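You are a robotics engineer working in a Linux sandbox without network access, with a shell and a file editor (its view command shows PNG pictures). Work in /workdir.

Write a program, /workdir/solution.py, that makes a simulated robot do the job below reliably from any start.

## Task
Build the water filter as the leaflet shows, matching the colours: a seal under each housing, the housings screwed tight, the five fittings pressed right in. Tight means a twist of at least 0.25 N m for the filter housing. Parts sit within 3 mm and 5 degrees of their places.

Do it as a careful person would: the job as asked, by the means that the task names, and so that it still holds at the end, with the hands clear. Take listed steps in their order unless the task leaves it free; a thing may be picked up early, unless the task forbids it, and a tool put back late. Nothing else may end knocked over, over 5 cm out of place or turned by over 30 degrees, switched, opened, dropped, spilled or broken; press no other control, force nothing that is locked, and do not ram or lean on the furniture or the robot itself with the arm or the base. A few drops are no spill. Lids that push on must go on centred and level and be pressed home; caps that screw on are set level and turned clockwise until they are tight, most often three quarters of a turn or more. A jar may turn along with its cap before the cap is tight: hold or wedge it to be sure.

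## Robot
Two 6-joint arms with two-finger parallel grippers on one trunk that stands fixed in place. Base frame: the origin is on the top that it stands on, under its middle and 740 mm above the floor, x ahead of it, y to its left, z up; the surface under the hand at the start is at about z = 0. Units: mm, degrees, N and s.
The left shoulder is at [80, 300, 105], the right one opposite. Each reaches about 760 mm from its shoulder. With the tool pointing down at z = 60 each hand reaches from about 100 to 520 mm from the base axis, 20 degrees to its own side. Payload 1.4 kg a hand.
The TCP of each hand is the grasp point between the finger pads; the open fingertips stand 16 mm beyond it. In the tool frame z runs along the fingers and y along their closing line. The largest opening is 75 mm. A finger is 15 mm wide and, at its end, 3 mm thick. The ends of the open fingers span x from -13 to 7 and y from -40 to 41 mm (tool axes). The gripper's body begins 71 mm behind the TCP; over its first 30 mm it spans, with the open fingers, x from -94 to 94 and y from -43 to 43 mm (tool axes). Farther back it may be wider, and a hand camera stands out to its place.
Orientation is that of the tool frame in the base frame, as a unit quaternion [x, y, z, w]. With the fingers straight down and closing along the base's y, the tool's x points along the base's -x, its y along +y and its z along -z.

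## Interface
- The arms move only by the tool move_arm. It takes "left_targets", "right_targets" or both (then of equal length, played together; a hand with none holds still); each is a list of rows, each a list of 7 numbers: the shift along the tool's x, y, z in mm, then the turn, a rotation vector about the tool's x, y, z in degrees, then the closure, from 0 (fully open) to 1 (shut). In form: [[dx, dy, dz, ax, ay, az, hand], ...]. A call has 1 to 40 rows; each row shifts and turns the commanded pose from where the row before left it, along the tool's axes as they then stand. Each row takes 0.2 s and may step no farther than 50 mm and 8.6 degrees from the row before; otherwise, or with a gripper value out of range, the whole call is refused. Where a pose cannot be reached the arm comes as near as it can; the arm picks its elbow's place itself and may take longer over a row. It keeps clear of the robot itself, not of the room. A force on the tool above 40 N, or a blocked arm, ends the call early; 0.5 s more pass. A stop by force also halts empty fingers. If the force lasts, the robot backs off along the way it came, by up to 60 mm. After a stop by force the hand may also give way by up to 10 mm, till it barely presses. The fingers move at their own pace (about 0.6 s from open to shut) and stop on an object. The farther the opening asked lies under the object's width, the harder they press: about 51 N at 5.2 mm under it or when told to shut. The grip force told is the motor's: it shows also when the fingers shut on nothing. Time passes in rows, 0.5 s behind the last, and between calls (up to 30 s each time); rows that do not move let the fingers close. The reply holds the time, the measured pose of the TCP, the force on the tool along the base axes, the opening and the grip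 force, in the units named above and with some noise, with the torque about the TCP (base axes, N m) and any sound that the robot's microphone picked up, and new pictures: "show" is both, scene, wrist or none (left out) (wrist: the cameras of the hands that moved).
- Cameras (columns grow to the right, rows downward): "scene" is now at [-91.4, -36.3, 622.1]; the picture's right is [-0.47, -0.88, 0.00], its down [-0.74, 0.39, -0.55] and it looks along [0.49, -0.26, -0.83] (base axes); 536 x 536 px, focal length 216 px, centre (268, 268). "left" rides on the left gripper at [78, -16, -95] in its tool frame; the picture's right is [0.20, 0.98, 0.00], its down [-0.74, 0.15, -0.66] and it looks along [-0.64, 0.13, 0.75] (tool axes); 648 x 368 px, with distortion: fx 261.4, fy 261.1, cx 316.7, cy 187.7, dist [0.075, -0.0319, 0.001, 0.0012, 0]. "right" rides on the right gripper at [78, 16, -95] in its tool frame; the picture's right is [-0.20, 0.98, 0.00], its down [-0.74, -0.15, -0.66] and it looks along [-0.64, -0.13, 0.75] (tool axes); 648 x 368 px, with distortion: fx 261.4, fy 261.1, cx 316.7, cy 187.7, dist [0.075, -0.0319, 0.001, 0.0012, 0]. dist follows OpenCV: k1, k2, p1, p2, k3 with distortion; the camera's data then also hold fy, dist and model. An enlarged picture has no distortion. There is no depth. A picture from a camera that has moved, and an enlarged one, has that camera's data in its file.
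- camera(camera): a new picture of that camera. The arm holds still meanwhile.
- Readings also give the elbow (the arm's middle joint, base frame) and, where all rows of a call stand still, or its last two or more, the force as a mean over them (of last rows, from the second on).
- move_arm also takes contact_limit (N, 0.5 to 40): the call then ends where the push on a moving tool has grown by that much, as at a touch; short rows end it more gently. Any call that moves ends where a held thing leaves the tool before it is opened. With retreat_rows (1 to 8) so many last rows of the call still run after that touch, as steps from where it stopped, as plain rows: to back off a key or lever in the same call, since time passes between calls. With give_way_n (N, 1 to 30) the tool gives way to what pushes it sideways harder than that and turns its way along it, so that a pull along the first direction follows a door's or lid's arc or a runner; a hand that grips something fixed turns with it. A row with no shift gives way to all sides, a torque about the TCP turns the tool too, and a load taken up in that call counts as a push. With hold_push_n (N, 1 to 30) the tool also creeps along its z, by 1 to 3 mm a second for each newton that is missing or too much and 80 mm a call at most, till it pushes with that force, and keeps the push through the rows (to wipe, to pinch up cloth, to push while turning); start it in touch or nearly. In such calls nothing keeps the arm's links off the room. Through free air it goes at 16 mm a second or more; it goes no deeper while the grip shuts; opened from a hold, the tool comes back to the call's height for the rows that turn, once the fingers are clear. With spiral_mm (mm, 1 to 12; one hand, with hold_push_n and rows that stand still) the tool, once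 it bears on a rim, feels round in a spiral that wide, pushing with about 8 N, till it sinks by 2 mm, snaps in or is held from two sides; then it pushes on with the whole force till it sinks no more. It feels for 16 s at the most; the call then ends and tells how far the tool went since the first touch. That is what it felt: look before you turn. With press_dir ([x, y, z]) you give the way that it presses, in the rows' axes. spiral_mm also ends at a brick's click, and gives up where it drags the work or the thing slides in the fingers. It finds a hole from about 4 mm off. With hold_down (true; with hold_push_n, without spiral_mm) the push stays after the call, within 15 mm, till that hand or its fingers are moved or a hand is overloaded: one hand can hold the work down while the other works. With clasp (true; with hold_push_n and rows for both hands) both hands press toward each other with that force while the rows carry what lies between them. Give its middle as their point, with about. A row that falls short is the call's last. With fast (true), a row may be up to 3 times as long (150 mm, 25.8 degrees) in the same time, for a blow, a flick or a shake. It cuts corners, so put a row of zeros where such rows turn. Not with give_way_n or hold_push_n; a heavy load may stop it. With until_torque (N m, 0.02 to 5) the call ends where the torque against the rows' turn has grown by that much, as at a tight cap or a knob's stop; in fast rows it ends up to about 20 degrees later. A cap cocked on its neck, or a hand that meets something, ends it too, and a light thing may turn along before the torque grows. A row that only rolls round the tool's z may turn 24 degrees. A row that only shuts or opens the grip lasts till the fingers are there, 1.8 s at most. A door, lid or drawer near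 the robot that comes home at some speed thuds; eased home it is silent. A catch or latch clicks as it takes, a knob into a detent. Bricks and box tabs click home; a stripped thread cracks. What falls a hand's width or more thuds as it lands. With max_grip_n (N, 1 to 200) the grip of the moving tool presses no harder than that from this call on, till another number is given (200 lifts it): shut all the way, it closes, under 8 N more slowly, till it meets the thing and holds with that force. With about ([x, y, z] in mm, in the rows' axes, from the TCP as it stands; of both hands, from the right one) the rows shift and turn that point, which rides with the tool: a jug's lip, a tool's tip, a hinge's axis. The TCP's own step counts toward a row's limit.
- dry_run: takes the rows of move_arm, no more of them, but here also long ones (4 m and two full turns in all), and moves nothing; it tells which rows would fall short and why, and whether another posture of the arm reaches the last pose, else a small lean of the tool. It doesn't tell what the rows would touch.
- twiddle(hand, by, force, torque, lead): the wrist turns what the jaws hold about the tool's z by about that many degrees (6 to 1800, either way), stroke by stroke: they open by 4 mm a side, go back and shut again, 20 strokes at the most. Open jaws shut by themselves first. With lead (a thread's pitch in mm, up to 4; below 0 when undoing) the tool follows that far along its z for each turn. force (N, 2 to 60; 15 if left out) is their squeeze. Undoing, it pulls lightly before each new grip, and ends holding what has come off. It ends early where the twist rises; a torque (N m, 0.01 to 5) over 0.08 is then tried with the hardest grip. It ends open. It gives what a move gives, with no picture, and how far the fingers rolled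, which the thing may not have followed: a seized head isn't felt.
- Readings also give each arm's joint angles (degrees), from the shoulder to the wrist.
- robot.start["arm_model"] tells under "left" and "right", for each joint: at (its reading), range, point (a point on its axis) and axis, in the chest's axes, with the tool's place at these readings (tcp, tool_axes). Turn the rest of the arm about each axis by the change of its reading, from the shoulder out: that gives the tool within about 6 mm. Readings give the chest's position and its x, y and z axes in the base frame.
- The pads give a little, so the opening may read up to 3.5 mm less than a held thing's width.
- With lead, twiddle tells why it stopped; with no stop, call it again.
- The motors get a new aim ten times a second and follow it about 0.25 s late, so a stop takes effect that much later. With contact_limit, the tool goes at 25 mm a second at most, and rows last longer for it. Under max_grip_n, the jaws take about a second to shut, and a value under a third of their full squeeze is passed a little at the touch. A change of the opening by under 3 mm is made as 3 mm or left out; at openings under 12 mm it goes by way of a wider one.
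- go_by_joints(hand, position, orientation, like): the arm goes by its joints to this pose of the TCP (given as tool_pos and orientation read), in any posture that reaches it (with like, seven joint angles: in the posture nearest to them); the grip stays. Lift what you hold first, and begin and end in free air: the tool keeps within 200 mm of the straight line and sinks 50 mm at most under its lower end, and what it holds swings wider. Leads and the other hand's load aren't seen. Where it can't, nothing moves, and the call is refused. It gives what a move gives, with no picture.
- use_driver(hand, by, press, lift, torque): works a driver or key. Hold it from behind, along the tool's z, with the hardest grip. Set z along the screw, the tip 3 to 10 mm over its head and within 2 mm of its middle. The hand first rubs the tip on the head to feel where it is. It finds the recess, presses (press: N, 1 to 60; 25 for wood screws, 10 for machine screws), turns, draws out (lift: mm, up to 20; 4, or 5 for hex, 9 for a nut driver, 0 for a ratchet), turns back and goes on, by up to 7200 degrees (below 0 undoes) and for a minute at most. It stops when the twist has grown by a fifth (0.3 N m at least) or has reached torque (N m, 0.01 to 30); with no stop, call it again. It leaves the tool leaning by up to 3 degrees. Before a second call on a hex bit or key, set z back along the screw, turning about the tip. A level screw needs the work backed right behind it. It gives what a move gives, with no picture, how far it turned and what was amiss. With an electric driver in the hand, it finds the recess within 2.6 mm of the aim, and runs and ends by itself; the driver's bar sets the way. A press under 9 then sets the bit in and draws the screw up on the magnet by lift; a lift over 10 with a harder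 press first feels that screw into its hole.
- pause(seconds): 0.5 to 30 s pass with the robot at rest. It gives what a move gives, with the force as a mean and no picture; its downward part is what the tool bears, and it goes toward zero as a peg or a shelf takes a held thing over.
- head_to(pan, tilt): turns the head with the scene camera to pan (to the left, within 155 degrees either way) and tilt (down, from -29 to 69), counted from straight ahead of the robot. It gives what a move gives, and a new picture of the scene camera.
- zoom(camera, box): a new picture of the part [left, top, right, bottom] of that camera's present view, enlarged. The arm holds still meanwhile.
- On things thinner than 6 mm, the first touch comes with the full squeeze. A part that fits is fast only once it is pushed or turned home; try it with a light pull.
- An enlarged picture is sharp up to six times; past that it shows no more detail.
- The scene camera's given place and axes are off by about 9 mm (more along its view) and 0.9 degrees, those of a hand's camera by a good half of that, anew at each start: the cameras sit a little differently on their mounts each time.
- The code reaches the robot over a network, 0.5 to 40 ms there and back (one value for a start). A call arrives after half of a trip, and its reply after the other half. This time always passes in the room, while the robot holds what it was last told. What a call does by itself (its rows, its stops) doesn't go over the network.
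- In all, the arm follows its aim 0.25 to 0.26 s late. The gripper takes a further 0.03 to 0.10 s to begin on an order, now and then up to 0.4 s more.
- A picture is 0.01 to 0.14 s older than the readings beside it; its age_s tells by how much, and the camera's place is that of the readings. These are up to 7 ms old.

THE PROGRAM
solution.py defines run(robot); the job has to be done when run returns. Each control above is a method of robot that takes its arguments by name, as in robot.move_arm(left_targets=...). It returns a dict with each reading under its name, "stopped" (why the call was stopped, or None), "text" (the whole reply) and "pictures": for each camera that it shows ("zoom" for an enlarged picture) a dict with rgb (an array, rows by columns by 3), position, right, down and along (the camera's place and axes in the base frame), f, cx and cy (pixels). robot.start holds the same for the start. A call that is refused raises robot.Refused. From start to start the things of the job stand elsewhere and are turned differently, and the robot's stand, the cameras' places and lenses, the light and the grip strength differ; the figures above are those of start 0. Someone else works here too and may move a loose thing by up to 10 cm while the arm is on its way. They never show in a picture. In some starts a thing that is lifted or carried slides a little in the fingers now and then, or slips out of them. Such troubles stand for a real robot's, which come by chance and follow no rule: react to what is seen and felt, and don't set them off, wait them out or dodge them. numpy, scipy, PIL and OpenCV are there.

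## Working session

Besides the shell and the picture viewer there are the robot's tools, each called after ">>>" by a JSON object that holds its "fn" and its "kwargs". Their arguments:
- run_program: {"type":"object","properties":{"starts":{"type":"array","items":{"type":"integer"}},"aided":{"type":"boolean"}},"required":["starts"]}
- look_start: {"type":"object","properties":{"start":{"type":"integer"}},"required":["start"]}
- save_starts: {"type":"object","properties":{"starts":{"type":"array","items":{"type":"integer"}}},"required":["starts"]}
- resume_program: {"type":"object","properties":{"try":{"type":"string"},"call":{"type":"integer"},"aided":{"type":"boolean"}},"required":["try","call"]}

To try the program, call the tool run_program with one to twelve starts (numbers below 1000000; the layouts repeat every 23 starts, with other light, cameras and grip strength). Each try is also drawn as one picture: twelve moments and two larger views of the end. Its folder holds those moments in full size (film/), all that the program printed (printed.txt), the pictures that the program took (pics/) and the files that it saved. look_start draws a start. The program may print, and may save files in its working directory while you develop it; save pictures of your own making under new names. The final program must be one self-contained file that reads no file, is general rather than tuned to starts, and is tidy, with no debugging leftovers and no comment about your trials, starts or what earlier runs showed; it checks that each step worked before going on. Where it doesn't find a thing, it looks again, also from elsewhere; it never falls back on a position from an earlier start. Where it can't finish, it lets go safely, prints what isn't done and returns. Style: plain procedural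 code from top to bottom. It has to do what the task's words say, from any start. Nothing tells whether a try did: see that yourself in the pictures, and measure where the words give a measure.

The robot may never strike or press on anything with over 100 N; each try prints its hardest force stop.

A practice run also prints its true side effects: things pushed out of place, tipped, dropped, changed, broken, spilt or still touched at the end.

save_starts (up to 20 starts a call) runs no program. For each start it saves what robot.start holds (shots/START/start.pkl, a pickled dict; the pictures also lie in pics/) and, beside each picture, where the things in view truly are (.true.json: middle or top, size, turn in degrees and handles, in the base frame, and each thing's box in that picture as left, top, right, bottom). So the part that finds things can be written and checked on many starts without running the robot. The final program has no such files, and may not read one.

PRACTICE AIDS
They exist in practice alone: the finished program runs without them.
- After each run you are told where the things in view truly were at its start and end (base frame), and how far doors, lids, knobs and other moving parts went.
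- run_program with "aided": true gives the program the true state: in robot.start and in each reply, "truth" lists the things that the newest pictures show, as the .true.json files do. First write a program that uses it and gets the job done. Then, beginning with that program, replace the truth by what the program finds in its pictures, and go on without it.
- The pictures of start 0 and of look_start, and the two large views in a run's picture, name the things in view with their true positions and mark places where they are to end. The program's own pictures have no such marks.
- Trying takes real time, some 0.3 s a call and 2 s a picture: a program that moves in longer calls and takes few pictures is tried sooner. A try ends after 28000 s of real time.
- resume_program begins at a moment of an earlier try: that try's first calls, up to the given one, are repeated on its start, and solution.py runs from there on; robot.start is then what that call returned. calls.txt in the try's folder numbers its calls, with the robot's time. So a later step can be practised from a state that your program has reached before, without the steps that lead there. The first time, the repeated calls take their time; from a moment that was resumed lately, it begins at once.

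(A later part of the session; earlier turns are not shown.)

View /tmp/a.png

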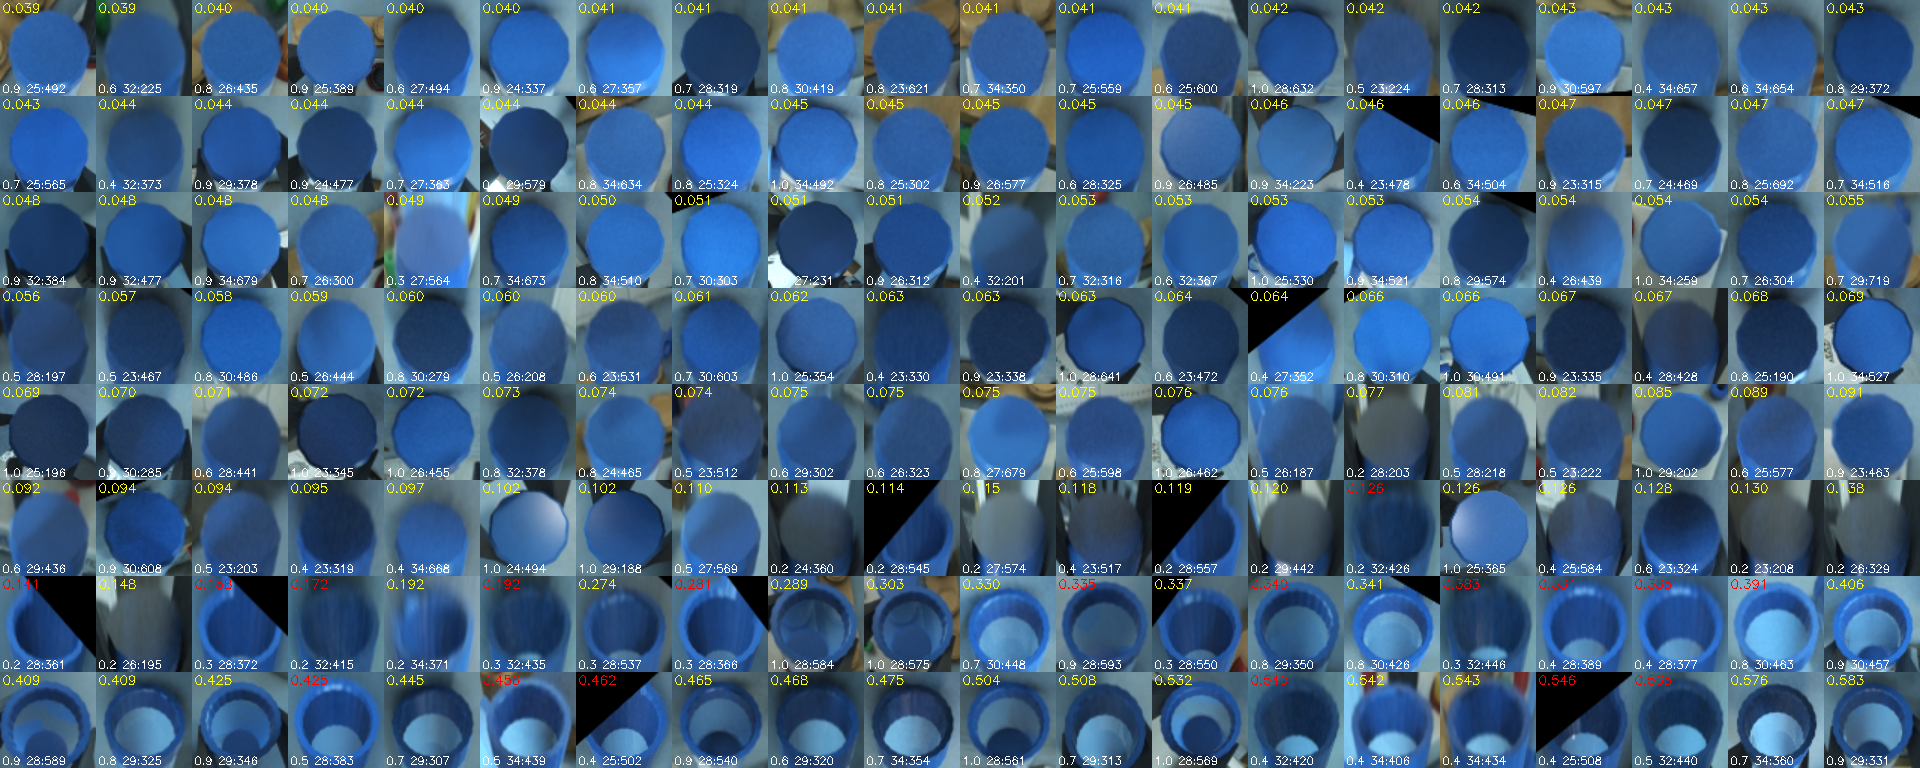

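```bash
cd /workdir && wc -l src/*.py && cp -r src /tmp/src_old8 && cat src/a_*.py src/b_*.py src/c_*.py
```

```text
   164 src/a_geometry.py
   191 src/b_shapes.py
   229 src/c_vision.py
    93 src/d_body.py
   131 src/e_paths.py
   213 src/f_motion.py
   160 src/g_survey.py
    71 src/h_calibrate.py
   216 src/i_grasps.py
   152 src/j_search.py
   118 src/k_handling.py
   281 src/l_mounting.py
    68 src/z_run.py
  2087 total
"""Builds the water filter: seals, cartridges, housings and fittings, in the leaflet's order.

Units are mm, rad and N. A pose is a 4x4 matrix; most helpers also take stacks of them.
"""
from types import SimpleNamespace

import cv2
import numpy as np
from scipy.optimize import least_squares
from scipy.sparse.csgraph import dijkstra
from scipy.spatial.transform import Rotation

DEG = np.pi / 180
UP = np.array([0., 0., 1.])
RNG = np.random.default_rng(0)
now = SimpleNamespace()  # the robot, its arms and what is known of the table


def require(condition, complaint):
    """Breaks off the present attempt unless the condition holds."""
    if not condition:
        raise RuntimeError(complaint)


def attempt(step, *args):
    """Carries out a step and tells whether it went through."""
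    try:
        step(*args)
    except (RuntimeError, now.robot.Refused) as setback:
        print('Setback:', setback)
        print('   at', len(now.log), [f.name for f in traceback.extract_tb(setback.__traceback__)][1:-1])  #dbg
        return False
    return True


# ---------------------------------------------------------------- poses

def unit(v):
    return v / np.maximum(np.linalg.norm(v, axis=-1, keepdims=True), 1e-12)


def size(v):
    return np.linalg.norm(v, axis=-1)


def wrap(angle):
    return (angle + np.pi) % (2 * np.pi) - np.pi


def shift(x, y, z):
    x, y, z = np.broadcast_arrays(x, y, z)
    T = np.zeros(x.shape + (4, 4)) + np.eye(4)
    T[..., 0, 3], T[..., 1, 3], T[..., 2, 3] = x, y, z
    return T


def turn(axis, angle):
    angle = np.asarray(angle, float)
    i, j = (axis + 1) % 3, (axis + 2) % 3
    T = np.zeros(angle.shape + (4, 4)) + np.eye(4)
    T[..., i, i] = T[..., j, j] = np.cos(angle)
    T[..., j, i] = np.sin(angle)
    T[..., i, j] = -T[..., j, i]
    return T


def inv(T):
    S = np.zeros_like(T) + np.eye(4)
    S[..., :3, :3] = np.swapaxes(T[..., :3, :3], -1, -2)
    S[..., :3, 3:] = -S[..., :3, :3] @ T[..., :3, 3:]
    return S


def apply(T, points):
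    return np.asarray(points, float) @ T[:3, :3].T + T[:3, 3]


def twist(v):
    """The pose made of a shift v[:3] and a rotation vector v[3:]."""
    v = np.array(v, float)
    T = shift(v[..., 0], v[..., 1], v[..., 2])
    T[..., :3, :3] = Rotation.from_rotvec(v[..., 3:].reshape(-1, 3)).as_matrix().reshape(v.shape[:-1] + (3, 3))
    return T


def untwist(T):
    w = Rotation.from_matrix(T[..., :3, :3].reshape(-1, 3, 3)).as_rotvec().reshape(T.shape[:-2] + (3,))
    return np.concatenate([T[..., :3, 3], w], -1)


def levelled(T):
    """The nearest pose that stands flat on the table."""
    return shift(T[0, 3], T[1, 3], 0) @ turn(2, np.arctan2(T[1, 0], T[0, 0]))


def raised(T, height):
    return shift(0, 0, height) @ T


def angle_between(a, b):
    return np.arccos(np.clip((a * b).sum(-1), -1, 1))


# ---------------------------------------------------------------- the arms

SIDE = {'right': 1, 'left': -1}
AXES = [2, 1, 1, 1, 2, 0]
LINKS = [shift(0, 0, 0), shift(20, 0, 105), shift(0, 0, 264), shift(245, 0, 60), shift(74, 0, 0), shift(0, 0, 0)]
TOOL = shift(166.3, 0, -44) @ turn(1, 90 * DEG)
LOW = np.radians([-140, -88, -88, -88, -88, -118])
HIGH = np.radians([140, 118, 85, 88, 88, 118])
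MASSES = [(1, 1.5, (0, 0, 130)), (2, 1., (120, 0, 50)), (3, .45, (50, 0, 30)), (4, .4, (20, 0, 0)), (5, .7, (80, 0, -20))]
PARK = np.radians([0, -30, -20, 50, 0, 0])


def frames(hand, q):
    """The frames of the six joints and of the tool."""
    T, out = shift(60, -300 * SIDE[hand], 0), []
    for i in range(6):
        T = T @ LINKS[i] @ turn(AXES[i], q[..., i])
        out.append(T)
    return out + [T @ TOOL]


def forward(hand, q):
    return frames(hand, q)[6]


def inverse(hand, T):
    """Joint angles for tool poses, and the room left to the nearest limit (below 0: out of reach)."""
    x, y, z = T[..., :3, 0], T[..., :3, 1], T[..., :3, 2]
    wrist = T[..., :3, 3] - 166.3 * z - 44 * x - [60, -300 * SIDE[hand], 105]
    q1 = np.arctan2(wrist[..., 1], wrist[..., 0])
    c, s = np.cos(q1), np.sin(q1)
    q5 = np.arcsin(np.clip(z[..., 1] * c - z[..., 0] * s, -1, 1))
    pitch = np.arctan2(-z[..., 2], z[..., 0] * c + z[..., 1] * s)
    radius = size(wrist[..., :2])
    out, high = radius - 20 - 74 * np.cos(pitch), wrist[..., 2] + 74 * np.sin(pitch)
    span, fore = np.hypot(out, high), np.hypot(245, 60)
    at_shoulder = (264 ** 2 + span ** 2 - fore ** 2) / (2 * 264 * span)
    at_elbow = (264 ** 2 + fore ** 2 - span ** 2) / (2 * 264 * fore)
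    q2 = np.arctan2(out, high) - np.arccos(np.clip(at_shoulder, -1, 1))
    q3 = np.pi / 2 - np.arccos(np.clip(at_elbow, -1, 1)) + np.arctan2(60, 245)
    top = np.stack([np.sin(pitch) * c, np.sin(pitch) * s, np.cos(pitch)], -1)
    q6 = np.arctan2((y * top).sum(-1), -(x * top).sum(-1))
    q = np.stack([q1, q2, q3, wrap(pitch - q2 - q3), q5, q6], -1)
    room = np.minimum(np.minimum(q - LOW, HIGH - q).min(-1), (radius - 50) / 300)
    return q, np.where(abs(at_shoulder) > 1, -1, np.minimum(room, 78 * DEG - abs(q5)))


def jacobian(hand, q, point):
    """How a point on the tool (m) and the tool's turn (rad) follow each joint; a row for each joint."""
    F = frames(hand, q)
    axes = np.stack([F[i][..., :3, AXES[i]] for i in range(6)], -2)
    arms = np.stack([point - F[i][..., :3, 3] for i in range(6)], -2)
    return np.concatenate([np.cross(axes, arms) / 1000, axes], -1)


def gravity_load(hand, q):
    """The torque of the arm's own weight on each joint, in N m."""
    F, load = frames(hand, q), np.zeros(q.shape)
    for link, mass, centre in MASSES:
        load[..., :link + 1] -= 9.81 * mass * jacobian(hand, q, F[link][..., :3, :] @ (*centre, 1))[..., :link + 1, 2]
    return load


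# ---------------------------------------------------------------- the things of the job

# Colours as log(R/G), log(B/G) and a range of log brightness, all counted from the table's.
TINTS = {'table': (0, 0, -.62, .6), 'white': (.17, -.15, -.3, 2), 'black': (.1, -.05, -4, -.7),
         'red': (.85, -.17, -2, 2), 'orange': (.68, -.74, -2, 2), 'yellow': (.24, -.86, -2, 2),
         'wood': (.39, -.49, -2, 2), 'green': (-.42, -.55, -2, 2), 'blue': (-.27, .36, -2, 2),
         'clear': (-.16, .17, -.5, 2)}
COLOURS = list(TINTS) + ['brass', 'grey', 'hole', 'chrome']
CHROME = COLOURS.index('chrome')
LOOKS_LIKE = {'brass': dict(wood=1, yellow=1, orange=1), 'clear': dict(blue=1), 'blue': dict(clear=.4),
              'yellow': dict(wood=.5), 'orange': dict(wood=.5), 'grey': dict.fromkeys(TINTS, 1),
              'hole': dict(wood=1, black=1)}
MATCH = np.array([[LOOKS_LIKE.get(colour, {}).get(tint, tint == colour) for tint in TINTS] for colour in COLOURS], 'f')


def quads(rings, colour):
    faces = np.stack([rings[:-1, :-1], rings[:-1, 1:], rings[1:, 1:], rings[1:, :-1]], 2).reshape(-1, 4, 3)
    return faces, np.full(len(faces), COLOURS.index(colour))


def lathe(profile, colour, T=np.eye(4), sides=24):
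    r, z = np.array(profile, float).T[..., None]
    a = np.linspace(0, 2 * np.pi, sides + 1)
    return quads(apply(T, np.stack([r * np.cos(a), r * np.sin(a), z + 0 * a], -1)), colour)


def block(low, high, colour):
    square = [(1, 0), (1, 1), (0, 1), (0, 0), (1, 0)]
    rings = np.array([[(.5, .5, 0)] * 5, [(*s, 0) for s in square], [(*s, 1) for s in square], [(.5, .5, 1)] * 5])
    return quads(low + rings * np.subtract(high, low), colour)


def slab(low, high, r, colour):
    """A block with its edges rounded to the radius r."""
    k = np.r_[:16, 0]
    a, (x0, y0, z0), (x1, y1, z1) = (k - k // 4) * np.pi / 6, np.add(low, r), np.subtract(high, r)
    corners = np.array([(x1, y1), (x0, y1), (x0, y0), (x1, y0)])[k // 4]
    rings = [np.c_[corners + r * np.cos(b) * np.c_[np.cos(a), np.sin(a)], 0 * a + z + r * np.sin(b)]
             for z, first in ((z0, -90), (z1, 0)) for b in np.radians([first, first + 30, first + 60, first + 90])]
    return quads(np.array(rings + [rings[-1] * UP]), colour)


def tube(path, radius, colour):
    """A pipe along a path in the y-z plane."""
    steps = unit(np.diff(path, axis=0))
    side = np.cross(unit(np.r_[steps[:1], steps[1:] + steps[:-1], steps[-1:]]), [1, 0, 0])
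    a = np.linspace(0, 2 * np.pi, 17)[:, None]
    rings = path[:, None] + radius * (np.cos(a) * [1, 0, 0] + np.sin(a) * side[:, None])
    return quads(np.r_[0 * rings[:1] + path[0], rings, 0 * rings[:1] + path[-1]], colour)


def mesh(*pieces):
    """Faces with their normals and colours, and the edges between them."""
    faces, colour = (np.concatenate(x) for x in zip(*pieces))
    area = np.cross(faces[:, 2] - faces[:, 0], faces[:, 3] - faces[:, 1]) / 2
    normal = unit(area)
    corners, waiting, shared = np.round(faces * 50 + .123).astype(int), {}, []
    for face in range(len(faces)):
        for k in range(4):
            a, b = corners[face, k].tobytes(), corners[face, (k + 1) % 4].tobytes()
            if a != b and (b, a) in waiting:
                shared.append((face, k, waiting.pop((b, a))))
            else:
                waiting[a, b] = face
    one, k, other = np.array(shared).T
    return dict(faces=faces, normal=normal, area=size(area), colour=colour, rough=.3, enough=.5, one=one, other=other,
                start=faces[one, k], end=faces[one, (k + 1) % 4],
                crease=((normal[one] * normal[other]).sum(1) < .65) & (colour[one] != CHROME) | (colour[one] != colour[other]))


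def can(radius, z0, z1, T=np.eye(4)):
    """A cylinder as an obstacle: its pose and half sizes."""
    return T @ shift(0, 0, (z0 + z1) / 2), np.array([radius, (z1 - z0) / 2])


def box(low, high):
    return shift(*np.add(low, high) / 2), np.subtract(high, low) / 2


def stem(radius):
    return [(0, 0), (radius - .8, 0), (radius, .8), (radius, 15)]


def across(width, heights, depths, spins=(0,), aside=0, spare=15, leans=(*range(-120, 121, 10), -45, 45), cost=0):
    """Grips across a thing's axis, which lies that deep beyond the TCP: tool pose, width, opening and cost."""
    return [(turn(2, spin * DEG) @ shift(0, aside, height) @ turn(1, (180 + lean) * DEG) @ shift(0, 0, -depth),
             width, min(width + spare, 75), cost + .06 * depth)
            for spin in spins for height in heights for depth in depths for lean in leans]


def shape(pieces, solids, keys, anchor, least, grain, rests, grips=(), is_round=True):
    """A kind of thing. Its z axis points up when it is mounted, from its lowest point.

    It is sought as a patch of a key colour, of at least that area, round its anchor, in steps of grain.
    rests are the ways it can lie, as (tilt, spin) in degrees; it is laid down in one of the first two.
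    """
    m = mesh(*pieces)
    points = np.concatenate([m['start'] + k / 6 * (m['end'] - m['start']) for k in range(7)])
    poses = [turn(1, tilt * DEG) @ turn(2, spin * DEG) for tilt, spin in rests]
    m.update(solids=solids, keys=[COLOURS.index(key) for key in keys.split()], anchor=np.array(anchor, float),
             least=least, grain=grain, grips=grips, round=is_round, centre=np.array([0, 0, points[:, 2].max() / 2]),
             reach=size(np.ptp(points, axis=0)) / 2, dots=points[np.unique(points // 12, axis=0, return_index=True)[1]],
             fine=points[np.unique(points // 4, axis=0, return_index=True)[1]],
             rests=[raised(T, -apply(T, points)[:, 2].min()) for T in poses])
    return m


def cartridge(colour):
    profile = [(5.6, 0), (18.1, 0), (18.1, 8), (17.6, 8.1), (17.6, 86.9), (18.1, 87), (18.1, 95), (5.6, 95), (5.6, 0)]
    return shape([lathe(profile, colour, sides=32)], [can(18, 0, 95)], colour, (0, 0, 60), 600, 5, [(0, 0), (90, 0)],
                 across(36, (50,), (0,), spare=20) + across(36, (66, 82), (0,), spare=20, cost=.3))


NECKS = {colour: shift(87 * (k - 1), 30.5, 0) for k, colour in enumerate(['yellow', 'black', 'orange'])}
SOCKETS = {name: (shift(54 * (k - 2), -45.45, 0), colour, bore) for k, (name, colour, bore) in enumerate(
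    [('elbow', 'blue', 5.05), ('gauge', 'black', 4.65), ('bung', 'red', 6.), ('knob', 'green', 3.75), ('spout', 'grey', 6.9)])}
DECK, NECK_TOP, SPIGOT_TOP, SOCKET_TOP, RACK_TOP = 30., 44.8, 53., 47.8, 24.
RACK_HOLES = [(-84.3, -30.2, 7.), (-30, 25, 4.), (15, -29.5, 4.7), (50, 25, 6.3), (95, -29.5, 5.3)]
NOZZLE = shift(0, 0, 31) @ turn(0, 90 * DEG)
BEND = np.linspace(0, np.pi / 2, 7)
SWAN = np.r_[[(0, 0, 40.5)], np.c_[0 * BEND, 26.2 * np.cos(BEND) - 26.2, 105.1 + 26.2 * np.sin(BEND)],
             np.c_[0 * BEND, -45.3 - 14.6 * np.sin(BEND), 116.7 + 14.6 * np.cos(BEND)], [(0, -59.9, 101.3)]]

SHAPES = {
    'base': shape(
        [lathe([(19.5, DECK), (22.7, DECK), (22.7, NECK_TOP), (19.5, NECK_TOP), (19.5, DECK)], colour, T, 32)
         for colour, T in NECKS.items()]
        + [lathe([(4.95, DECK), (4.95, 50), (3, SPIGOT_TOP), (0, SPIGOT_TOP)], colour, T, 16) for colour, T in NECKS.items()]
        + [lathe([(11.45, DECK), (11.45, SOCKET_TOP), (bore, SOCKET_TOP), (bore, DECK)], colour, T)
           for T, colour, bore in SOCKETS.values()],
        [box((-135, -68, 0), (135, 68, DECK))] + [can(22.7, 0, NECK_TOP, T) for T in NECKS.values()]
        + [can(5, 0, SPIGOT_TOP, T) for T in NECKS.values()] + [can(11.5, 0, SOCKET_TOP, T) for T, _, _ in SOCKETS.values()],
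        'red', (0, -45.45, 42), 150, 3.5, [], is_round=False),
    'rack': shape(
        [block((-112, -47.3, 0), (112, 47.3, RACK_TOP), 'wood')]
        + [lathe([(r + more, 0), (r * more, 0)], colour, shift(x, y, RACK_TOP), 16)
           for x, y, r in RACK_HOLES[1:] for more, colour in ((1, 'wood'), (0, 'hole'))],
        [box((-112, -47.3, 0), (112, 47.3, RACK_TOP))], 'wood', (0, 0, RACK_TOP), 7000, 11, [(0, 0)], is_round=False),
    'board': shape([block((-120, -33, 0), (120, 33, 5), 'wood')],
                   [box((-120, -33, 0), (120, 33, 5))] + [can(26, 0, 16, shift(x, 0, 0)) for x in (-87, 0, 87)],
                   'wood', (0, 0, 5), 3000, 11, [(0, 0)], is_round=False),
    'seal': shape(
        [lathe([(26.3 + 2.5 * np.sin(a), 2.5 - 2.6 * np.cos(a)) for a in np.arange(.5, 9) * np.pi / 4], 'red', sides=32)], [can(29, 0, 5)],
        'red', (0, 0, 5), 150, 2.2, [(0, 0)],
        [grip for lean in range(-30, 31, 10) for aside in (26, -26) for grip in across(
            4.7, (2 + abs(lean) / 8.5,), (16,), aside=aside, spare=13, leans=(lean,), cost=abs(lean) / 2.5 - 1)]),
    'yellow': cartridge('yellow'), 'black': cartridge('black'), 'orange': cartridge('orange'),
    'housing': shape(
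        [lathe([(24.1, 14), (24.1, 0), (28.4, 0), (28.4, 14), (27.8, 14.1)], 'blue', sides=32),
         lathe([(27.8, 14.1), (27.8, 92)], 'clear', sides=32),
         lathe([(27.8, 92), (27.8, 103), (24.7, 106), (0, 106)], 'blue', sides=32),
< truncated lines 333-340 >
..., (180,), 7.6)
        + across(18, (28,), (2, 8), (90, 270)), False),
    'gauge': shape(
        [lathe(stem(4.25) + [(6, 15), (6, 21)], 'brass'), lathe([(6, 21), (17, 21), (17, 37), (15.3, 37)], 'black', sides=32),
         lathe([(15.3, 37), (0, 37)], 'white', sides=32)],
        [can(5, 0, 21), can(17, 21, 37)], 'black white', (0, 0, 27), 100, 2.5, [(0, 0), (90, 0), (58, 0), (180, 0)],
        across(34, (29, 32), (3, 8, 11))),
    'bung': shape(
        [lathe(stem(5.45) + [(10, 15), (10, 29.5), (7.5, 32), (0, 32)], 'red')],
        [can(5.5, 0, 15), can(10.3, 15, 32)], 'red', (0, 0, 22), 100, 2.5, [(90, 0), (0, 0), (72, 0), (180, 0)],
        across(20.5, (22, 25), (6, 10, 12.5))),
    'knob': shape(
        [lathe(stem(3.3), 'brass'), lathe([(3.3, 15), (8.9, 15), (8.9, 21), (0, 21)], 'green'),
         lathe([(0, 21), (15, 21), (15, 34.3), (12.1, 38), (0, 38)], 'green', sides=6)],
        [can(3.3, 0, 15), can(9, 15, 21), can(15, 21, 38)], 'green', (0, 0, 29), 150, 3,
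        [(90, 30), (60, 0), (90, 0), (60, 30), (180, 0)],
        across(28, (28,), (3, 7, 11))),
    'spout': shape(
        [lathe(stem(6.5) + [(10, 15), (10, 36), (6.3, 40.5), (0, 40.5)], 'chrome'), tube(SWAN, 4.7, 'chrome')],
        [can(6.5, 0, 15), can(10, 15, 40), can(5, 34, 115), box((-5, -65, 118), (5, -5, 136)), can(5, 101, 125, shift(0, -60, 0))],
        'chrome', (0, 0, 25), 500, 4, [(93, 0), (93, 180)],
        across(20, (29,), (8,), range(0, 360, 15), spare=22, leans=range(-90, 91, 10))
        + [grip for height in (56, 72) for grip in across(9.4, (height,), (3,), range(0, 360, 15), 0, 26, range(-90, 91, 15), height / 6 - 9)]
        + across(9.4, (85, 100), (3,), (90, 270), 0, 26, range(-90, 91, 10), 8), False),
}
SHAPES['base'].update(rests=[np.eye(4)], enough=.18)
WHOLE_BASE = dict(SHAPES['base'], **mesh(slab((-135, -67.7, 5.5), (135, 68.4, DECK + .3), 4.2, 'grey'),
                                         (SHAPES['base']['faces'], SHAPES['base']['colour'])))
WHOLE_BASE['enough'] = .25
SHAPES['housing']['rough'] = .5
SHAPES['spout']['centre'] = np.array([0, 0, 25.])


# ---------------------------------------------------------------- pictures

def camera_pose(raw):
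    pose = shift(*raw['position'])
    pose[:3, :3] = Rotation.from_matrix(np.c_[raw['right'], raw['down'], raw['along']]).as_matrix()
    return pose


def picture(raw):
    """An undistorted picture with a colour label for each pixel; 'busy' marks edges and 'known' what has been accounted for."""
    rgb, f, centre = raw['rgb'], raw['f'], np.array([raw['cx'], raw['cy']]) - .5
    if 'dist' in raw:
        lens, ideal = (np.array([[f, 0, centre[0]], [0, fy, centre[1]], [0, 0, 1]]) for fy in (raw['fy'], f))
        maps = cv2.initUndistortRectifyMap(lens, np.array(raw['dist'], float), None, ideal, rgb.shape[1::-1], cv2.CV_32FC1)
        rgb = cv2.remap(rgb, *maps, cv2.INTER_CUBIC, borderMode=cv2.BORDER_REPLICATE)
    image = cv2.GaussianBlur(rgb.astype('f'), (0, 0), .7)
    log = np.log(cv2.GaussianBlur(image, (0, 0), .7) + 4)
    tint = np.dstack([log[..., 0] - log[..., 1], log[..., 2] - log[..., 1], log.max(2)])
    some, table = tint[::4, ::4].reshape(-1, 3), np.array([-.28, .11, 4.7], 'f')
    for _ in range(3):
        like = (size(some[:, :2] - table[:2]) < .1) & (some[:, 2] > 4.1)
        if like.mean() > .06:
            table = (np.median(some[like], 0) * 3 + [-.28, .11, 4.7]).astype('f') / 4
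    u, v, light = cv2.split(tint - table)
    label, best = np.zeros(u.shape, np.uint8), np.full(u.shape, np.inf, 'f')
    for k, (u0, v0, dark, bright) in enumerate(TINTS.values()):
        miss = (u - u0) ** 2 + (v - v0) ** 2 + (light - np.clip(light, dark, bright)) ** 2
        label[miss < best] = k
        best = np.minimum(best, miss)
    steep = np.sqrt((cv2.Sobel(image, -1, 1, 0) ** 2 + cv2.Sobel(image, -1, 0, 1) ** 2).sum(2)) / 8
    busy = cv2.GaussianBlur(np.clip((steep - 1.5 * np.median(steep)) / 3, 0, 1), (0, 0), 1)
    return dict(image=image, label=label, busy=busy, f=f, centre=centre, pose=camera_pose(raw),
                screens=[], known=np.zeros_like(label), shadow=np.zeros_like(label))


def pixel(p, points):
    return points[..., :2] / np.maximum(points[..., 2:], 1) * p['f'] + p['centre']


def labels(p, uv, layer='label'):
    flat = uv.reshape(len(uv), -1, 2).astype('f')
    return cv2.remap(p[layer], flat, None, cv2.INTER_NEAREST).reshape(uv.shape[:-1])


def in_view(p, uv, border=4):
    return ((uv > border) & (uv < np.array(p['label'].shape[::-1]) - 1 - border)).all(-1)


def on_plane(p, uv, z):
    """Where the rays through the pixels uv come down to the height z."""
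    ray = np.concatenate([(uv - p['centre']) / p['f'], np.ones(uv.shape[:-1] + (1,))], -1) @ p['pose'][:3, :3].T
    return p['pose'][:3, 3] + ray * (z - p['pose'][2, 3]) / np.minimum(ray[..., 2:], -1e-3)


def screen(p, faces):
    """Those of the faces, given in the camera's frame, that can hide something: their planes and boxes."""
    normal = np.cross(faces[:, 2] - faces[:, 0], faces[:, 3] - faces[:, 1])
    level = (normal * faces[:, 0]).sum(1)
    front = (level < 0) & (faces[..., 2].max(1) > 1)
    faces, uv = faces[front], pixel(p, faces[front])
    sides = np.cross(faces, np.roll(faces, -1, 1))
    return np.concatenate([normal[front, None], sides], 1), level[front], uv.min(1), uv.max(1)


def hidden(p, points, screens):
    """Which points, given in the camera's frame, lie behind one of the screens."""
    behind, uv, nearer = np.zeros(len(points), bool), pixel(p, points), points - .4 * unit(points)
    for planes, level, low, high in screens:
        near = (low < uv.max(0, initial=0)).all(1) & (high > uv.min(0, initial=9999)).all(1)
        if near.any():
            reach = (planes[near].reshape(-1, 3) @ nearer.T).reshape(near.sum(), 5, -1)
            behind |= ((reach[:, 0] < level[near, None]) & (reach[:, 1:].max(1) <= 0)).any(0)
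    return behind


def outline(m, T, p, count=220):
    """Points on the visible edges of mesh m at pose T in the camera's frame, with their outward normals."""
    facing = ((inv(T)[:3, 3] - m['faces'][:, 0]) * m['normal']).sum(1) > 0
    one, other = facing[m['one']], facing[m['other']]
    edge = np.nonzero((one != other) | (one & m['crease']))[0]
    a, b = apply(T, m['start'][edge]), apply(T, m['end'][edge])
    along = pixel(p, b) - pixel(p, a)
    ends = np.r_[0, np.cumsum(size(along) * (a[:, 2] > 15) * (b[:, 2] > 15) * in_view(p, pixel(p, (a + b) / 2), -300))]
    step = np.clip(ends[-1] / count, 2.5, 9 if count > 100 else 99)
    marks = np.arange(step / 2, ends[-1], step)
    k = np.searchsorted(ends, marks) - 1
    edge, points = edge[k], a[k] + ((marks - ends[k]) / (ends[k + 1] - ends[k]))[:, None] * (b - a)[k]
    normal = unit(along[k])[:, ::-1] * [-1, 1] * np.where(one[edge], 1, -1)[:, None]
    own = ~hidden(p, points, [screen(p, apply(T, m['faces'][facing]))])
    seen = own & in_view(p, pixel(p, points)) & ~hidden(p, points, p['screens'] if count > 100 else [])
    edge = edge[seen]
    return dict(points=apply(inv(T), points[seen]), normal=normal[seen], rim=(one != other)[edge], step=step,
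                colour=m['colour'][np.where(one, m['one'], m['other'])[edge]], share=seen.sum() / max(own.sum(), 1))


def likeness(p, colour, uv):
    """How well the pixels uv suit the colours; chrome is told by the many edges of what it mirrors."""
    return labels(p, uv, 'busy') if colour.min() == CHROME else MATCH[colour, labels(p, uv)]


def find_edges(p, uv, c, reach):
    """For each point of an outline: the offset to the likeliest edge across it, and how sure that is."""
    h, chrome = max(.5, reach / 14), c['colour'].min() == CHROME
    s = np.arange(-reach - 2 * h, reach + 2.1 * h, h)
    line = (uv[:, None] + c['normal'][:, None] * s[:, None]).astype('f')
    aside = (c['normal'][:, None, ::-1] * [1, -1]).astype('f')
    values = sum(cv2.remap(p['image'], line + k * aside, None, cv2.INTER_LINEAR, borderMode=cv2.BORDER_REPLICATE) for k in (-1, 0, 1))
    slope = size(values[:, 2:] - values[:, :-2]) / (6 * h)
    depth = c['normal'][:, None] * (4 if chrome else max(2, reach / 5))
    inside, outside = (likeness(p, c['colour'][:, None], line[:, 2:-2] + k * depth) for k in (-1, 1))
    if chrome:
        fit = (.3 + inside) * (1.3 - outside) / np.sqrt(np.maximum(slope[:, 1:-1], 12))
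        inside = (.6 + .4 * inside) * (1 - .3 * outside)
    else:
        fit = (.12 + .88 * inside) * (1 - .4 * outside * c['rim'][:, None])
    peak = (slope[:, 1:-1] >= slope[:, :-2]) & (slope[:, 1:-1] > slope[:, 2:])
    best = (np.sqrt(slope[:, 1:-1]) * peak * fit * np.exp(-(s[2:-2] / reach) ** 2)).argmax(1)
    row = np.arange(len(best))
    before, at, after = (slope[row, best + k] for k in range(3))
    offset = s[best + 2] + h * np.clip(.5 * (before - after) / np.minimum(before - 2 * at + after, -1e-6), -1, 1)
    return offset, np.clip((at - 1.2) / 4, 0, 1) * peak[row, best] * (.2 + .8 * inside[row, best])


def belief(T, centre, spread, spins=False):
    """Information on a thing's own twist, from spreads (mm, degrees) along the axes that T is given in."""
    R = T[:3, :3]
    A = np.block([[R, R @ np.cross(np.eye(3), centre).T], [np.zeros((3, 3)), R]])
    A[:, 5] *= not spins
    A /= (np.array(spread) * [1, 1, 1, DEG, DEG, DEG])[:, None]
    return A.T @ A


def track(m, T, p, reaches, prior=np.zeros((6, 6)), believed=None):
    """Fits mesh m to the picture's edges, from pose T in the camera's frame; reaches are search widths in mm.

    Returns the pose, the share of the outline that was found, and the information on the pose.
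    """
    believed, score, info = T if believed is None else believed, 0., np.zeros((6, 6))
    for reach in reaches:
        c = outline(m, T, p)
        if len(c['points']) < 12:
            return T, 0., np.zeros((6, 6))
        points, normal = c['points'], c['normal']
        at = apply(T, points)
        scale = p['f'] / np.median(at[:, 2])
        offset, sure = find_edges(p, pixel(p, at), c, max(reach * scale, 2))
        target = (pixel(p, at) * normal).sum(1) + offset
        slack = max(.7, m['rough'] * scale, reach * scale / 4)
        for _ in range(4):
            at = apply(T, points)
            miss = target - (pixel(p, at) * normal).sum(1)
            pull = np.c_[normal, -(normal * at[:, :2]).sum(1) / at[:, 2]] * p['f'] / at[:, 2:] @ T[:3, :3]
            J = np.c_[pull, np.cross(points, pull)]
            weight = sure / (1 + (miss / slack) ** 2) ** 2
            JW = J.T * weight * min(1, c['step'] / 4) / (1 + (.3 * scale) ** 2)
            info = JW @ J
            damping = np.diag([.02] * 3 + [100] * 3)
            T = T @ twist(np.linalg.solve(info + prior + damping, JW @ miss - prior @ untwist(inv(believed) @ T)))
        score = np.average(sure * np.exp(-(miss / slack / 1.5) ** 2), weights=1 + c['rim'])
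    return T, score * min(1, .4 + .6 * c['share'] / m['enough']), info


def settle(kind, T, p, reaches, spread=(50, 50, .5, 1, 1, 90)):
    """Fits a thing that rests near the pose T; poses are in the base frame."""
    m, view = SHAPES[kind], inv(p['pose'])
    T, score, _ = track(m, view @ T, p, reaches, belief(T, m['centre'], spread, m['round']))
    return score, p['pose'] @ T


def agreement(p, kind, T):
    """How much of a thing at the pose T the picture would show, and which share of that has the thing's colour."""
    m, S = SHAPES[kind], inv(p['pose']) @ T
    points = apply(S, m['faces'].mean(1))
    uv = pixel(p, points)[None]
    facing = m['area'] * np.maximum(-(unit(points) * (m['normal'] @ S[:3, :3].T)).sum(1), 0)
    shown = facing * (in_view(p, uv) & (labels(p, uv, 'shadow') == 0))[0] * (points[:, 2] > 30) * ~hidden(p, points, p['screens'])
    return shown.sum() / facing.sum(), likeness(p, m['colour'], uv)[0] @ shown / max(shown.sum(), 1)


def patches(m, key, p, near, within):
    """Groups of pixels where a thing's anchor may be, going by its colour."""
    mask = (p['busy'] > .6 if key == CHROME else (MATCH[key] == 1)[p['label']]) > p['known']
    mask = cv2.morphologyEx(mask.astype(np.uint8), cv2.MORPH_OPEN, np.ones((8, 8) if key == CHROME else (3, 3), np.uint8))
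    _, groups, stats, middles = cv2.connectedComponentsWithStats(mask)
    spots = on_plane(p, middles, m['anchor'][2] / 2)
    scales = p['f'] / np.maximum(apply(inv(p['pose']), spots)[:, 2], 30)
    areas = stats[1:, 4] / scales[1:] ** 2
    for k in np.nonzero((areas > m['least']) & (areas < 30 * m['reach'] ** 2))[0] + 1:
        v, u = np.nonzero(groups[stats[k, 1]:, stats[k, 0]:][:stats[k, 3], :stats[k, 2]] == k)
        area = np.zeros(stats[k, 3:1:-1], np.uint8)
        cv2.fillConvexPoly(area, cv2.convexHull(np.c_[u, v].astype(np.int32)), 1)
        step = max(1, int(m['grain'] * scales[k] * .8))
        uv = np.argwhere(area[::step, ::step])[:, ::-1] * step + stats[k, :2]
        uv = uv[size(on_plane(p, uv, m['anchor'][2] / 2)[:, :2] - near[:2]) < within + m['anchor'][2] / 2]
        for piece in np.array_split(uv, 1 + len(uv) // 800)[:4]:
            if len(piece):
                yield piece


def detect(kind, p, near, within, floor=0, tries=8, loose=.5):
    """Likely poses of a thing in a picture, with their scores, the best first."""
    m, view, guesses = SHAPES[kind], inv(p['pose']), []
    for uv in [uv for key in m['keys'] for uv in patches(m, key, p, near, within)]:
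        for rest in raised(np.array(m['rests']), floor):
            steps = 1 if m['round'] and abs(rest[2, 2]) > .99 else int(np.clip(m['reach'] * 3 / m['grain'], 18, 72))
            spots = on_plane(p, uv, apply(rest, m['anchor'])[2])
            middle = spots.mean(0)
            moves = ((spots - middle) @ view[:3, :3].T)[:, None]
            for yaw in np.arange(steps) * 2 * np.pi / steps:
                T = turn(2, yaw) @ rest
                T = shift(*middle - apply(T, m['anchor'])) @ T
                c = outline(m, view @ T, p, 70)
                if c['rim'].sum() > 10:
                    at = (apply(view @ T, c['points']) + moves).astype('f')
                    edge, depth = pixel(p, at), c['normal'] * m['grain'] * .7 * p['f'] / at[0, 0, 2]
                    inside, outside = (likeness(p, c['colour'], edge + k * depth) for k in (-1, 1))
                    fit = np.maximum(inside * (1 - .7 * outside * c['rim']), .4 * labels(p, edge - depth, 'known')).mean(1)
                    guesses.append((fit.max(), shift(*spots[fit.argmax()] - middle) @ T))
    found, tried = [], []
    for fit, T in sorted(guesses, key=lambda g: -g[0]):
        if fit < .25 or len(tried) >= tries:
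            break
        close = [S for S in tried if size(apply(S, m['centre']) - apply(T, m['centre'])) < m['reach'] * .6]
        if len(close) < 4 and all(size(untwist(inv(S) @ T)[3:]) > 25 * DEG for S in close):
            tried.append(T)
            found.append(settle(kind, T, p, m['grain'] * np.array([2.2, 1.5, 1, .6, .3]), (50, 50, loose, loose, loose, 90)))
    return sorted(found, key=lambda g: -g[0])
```

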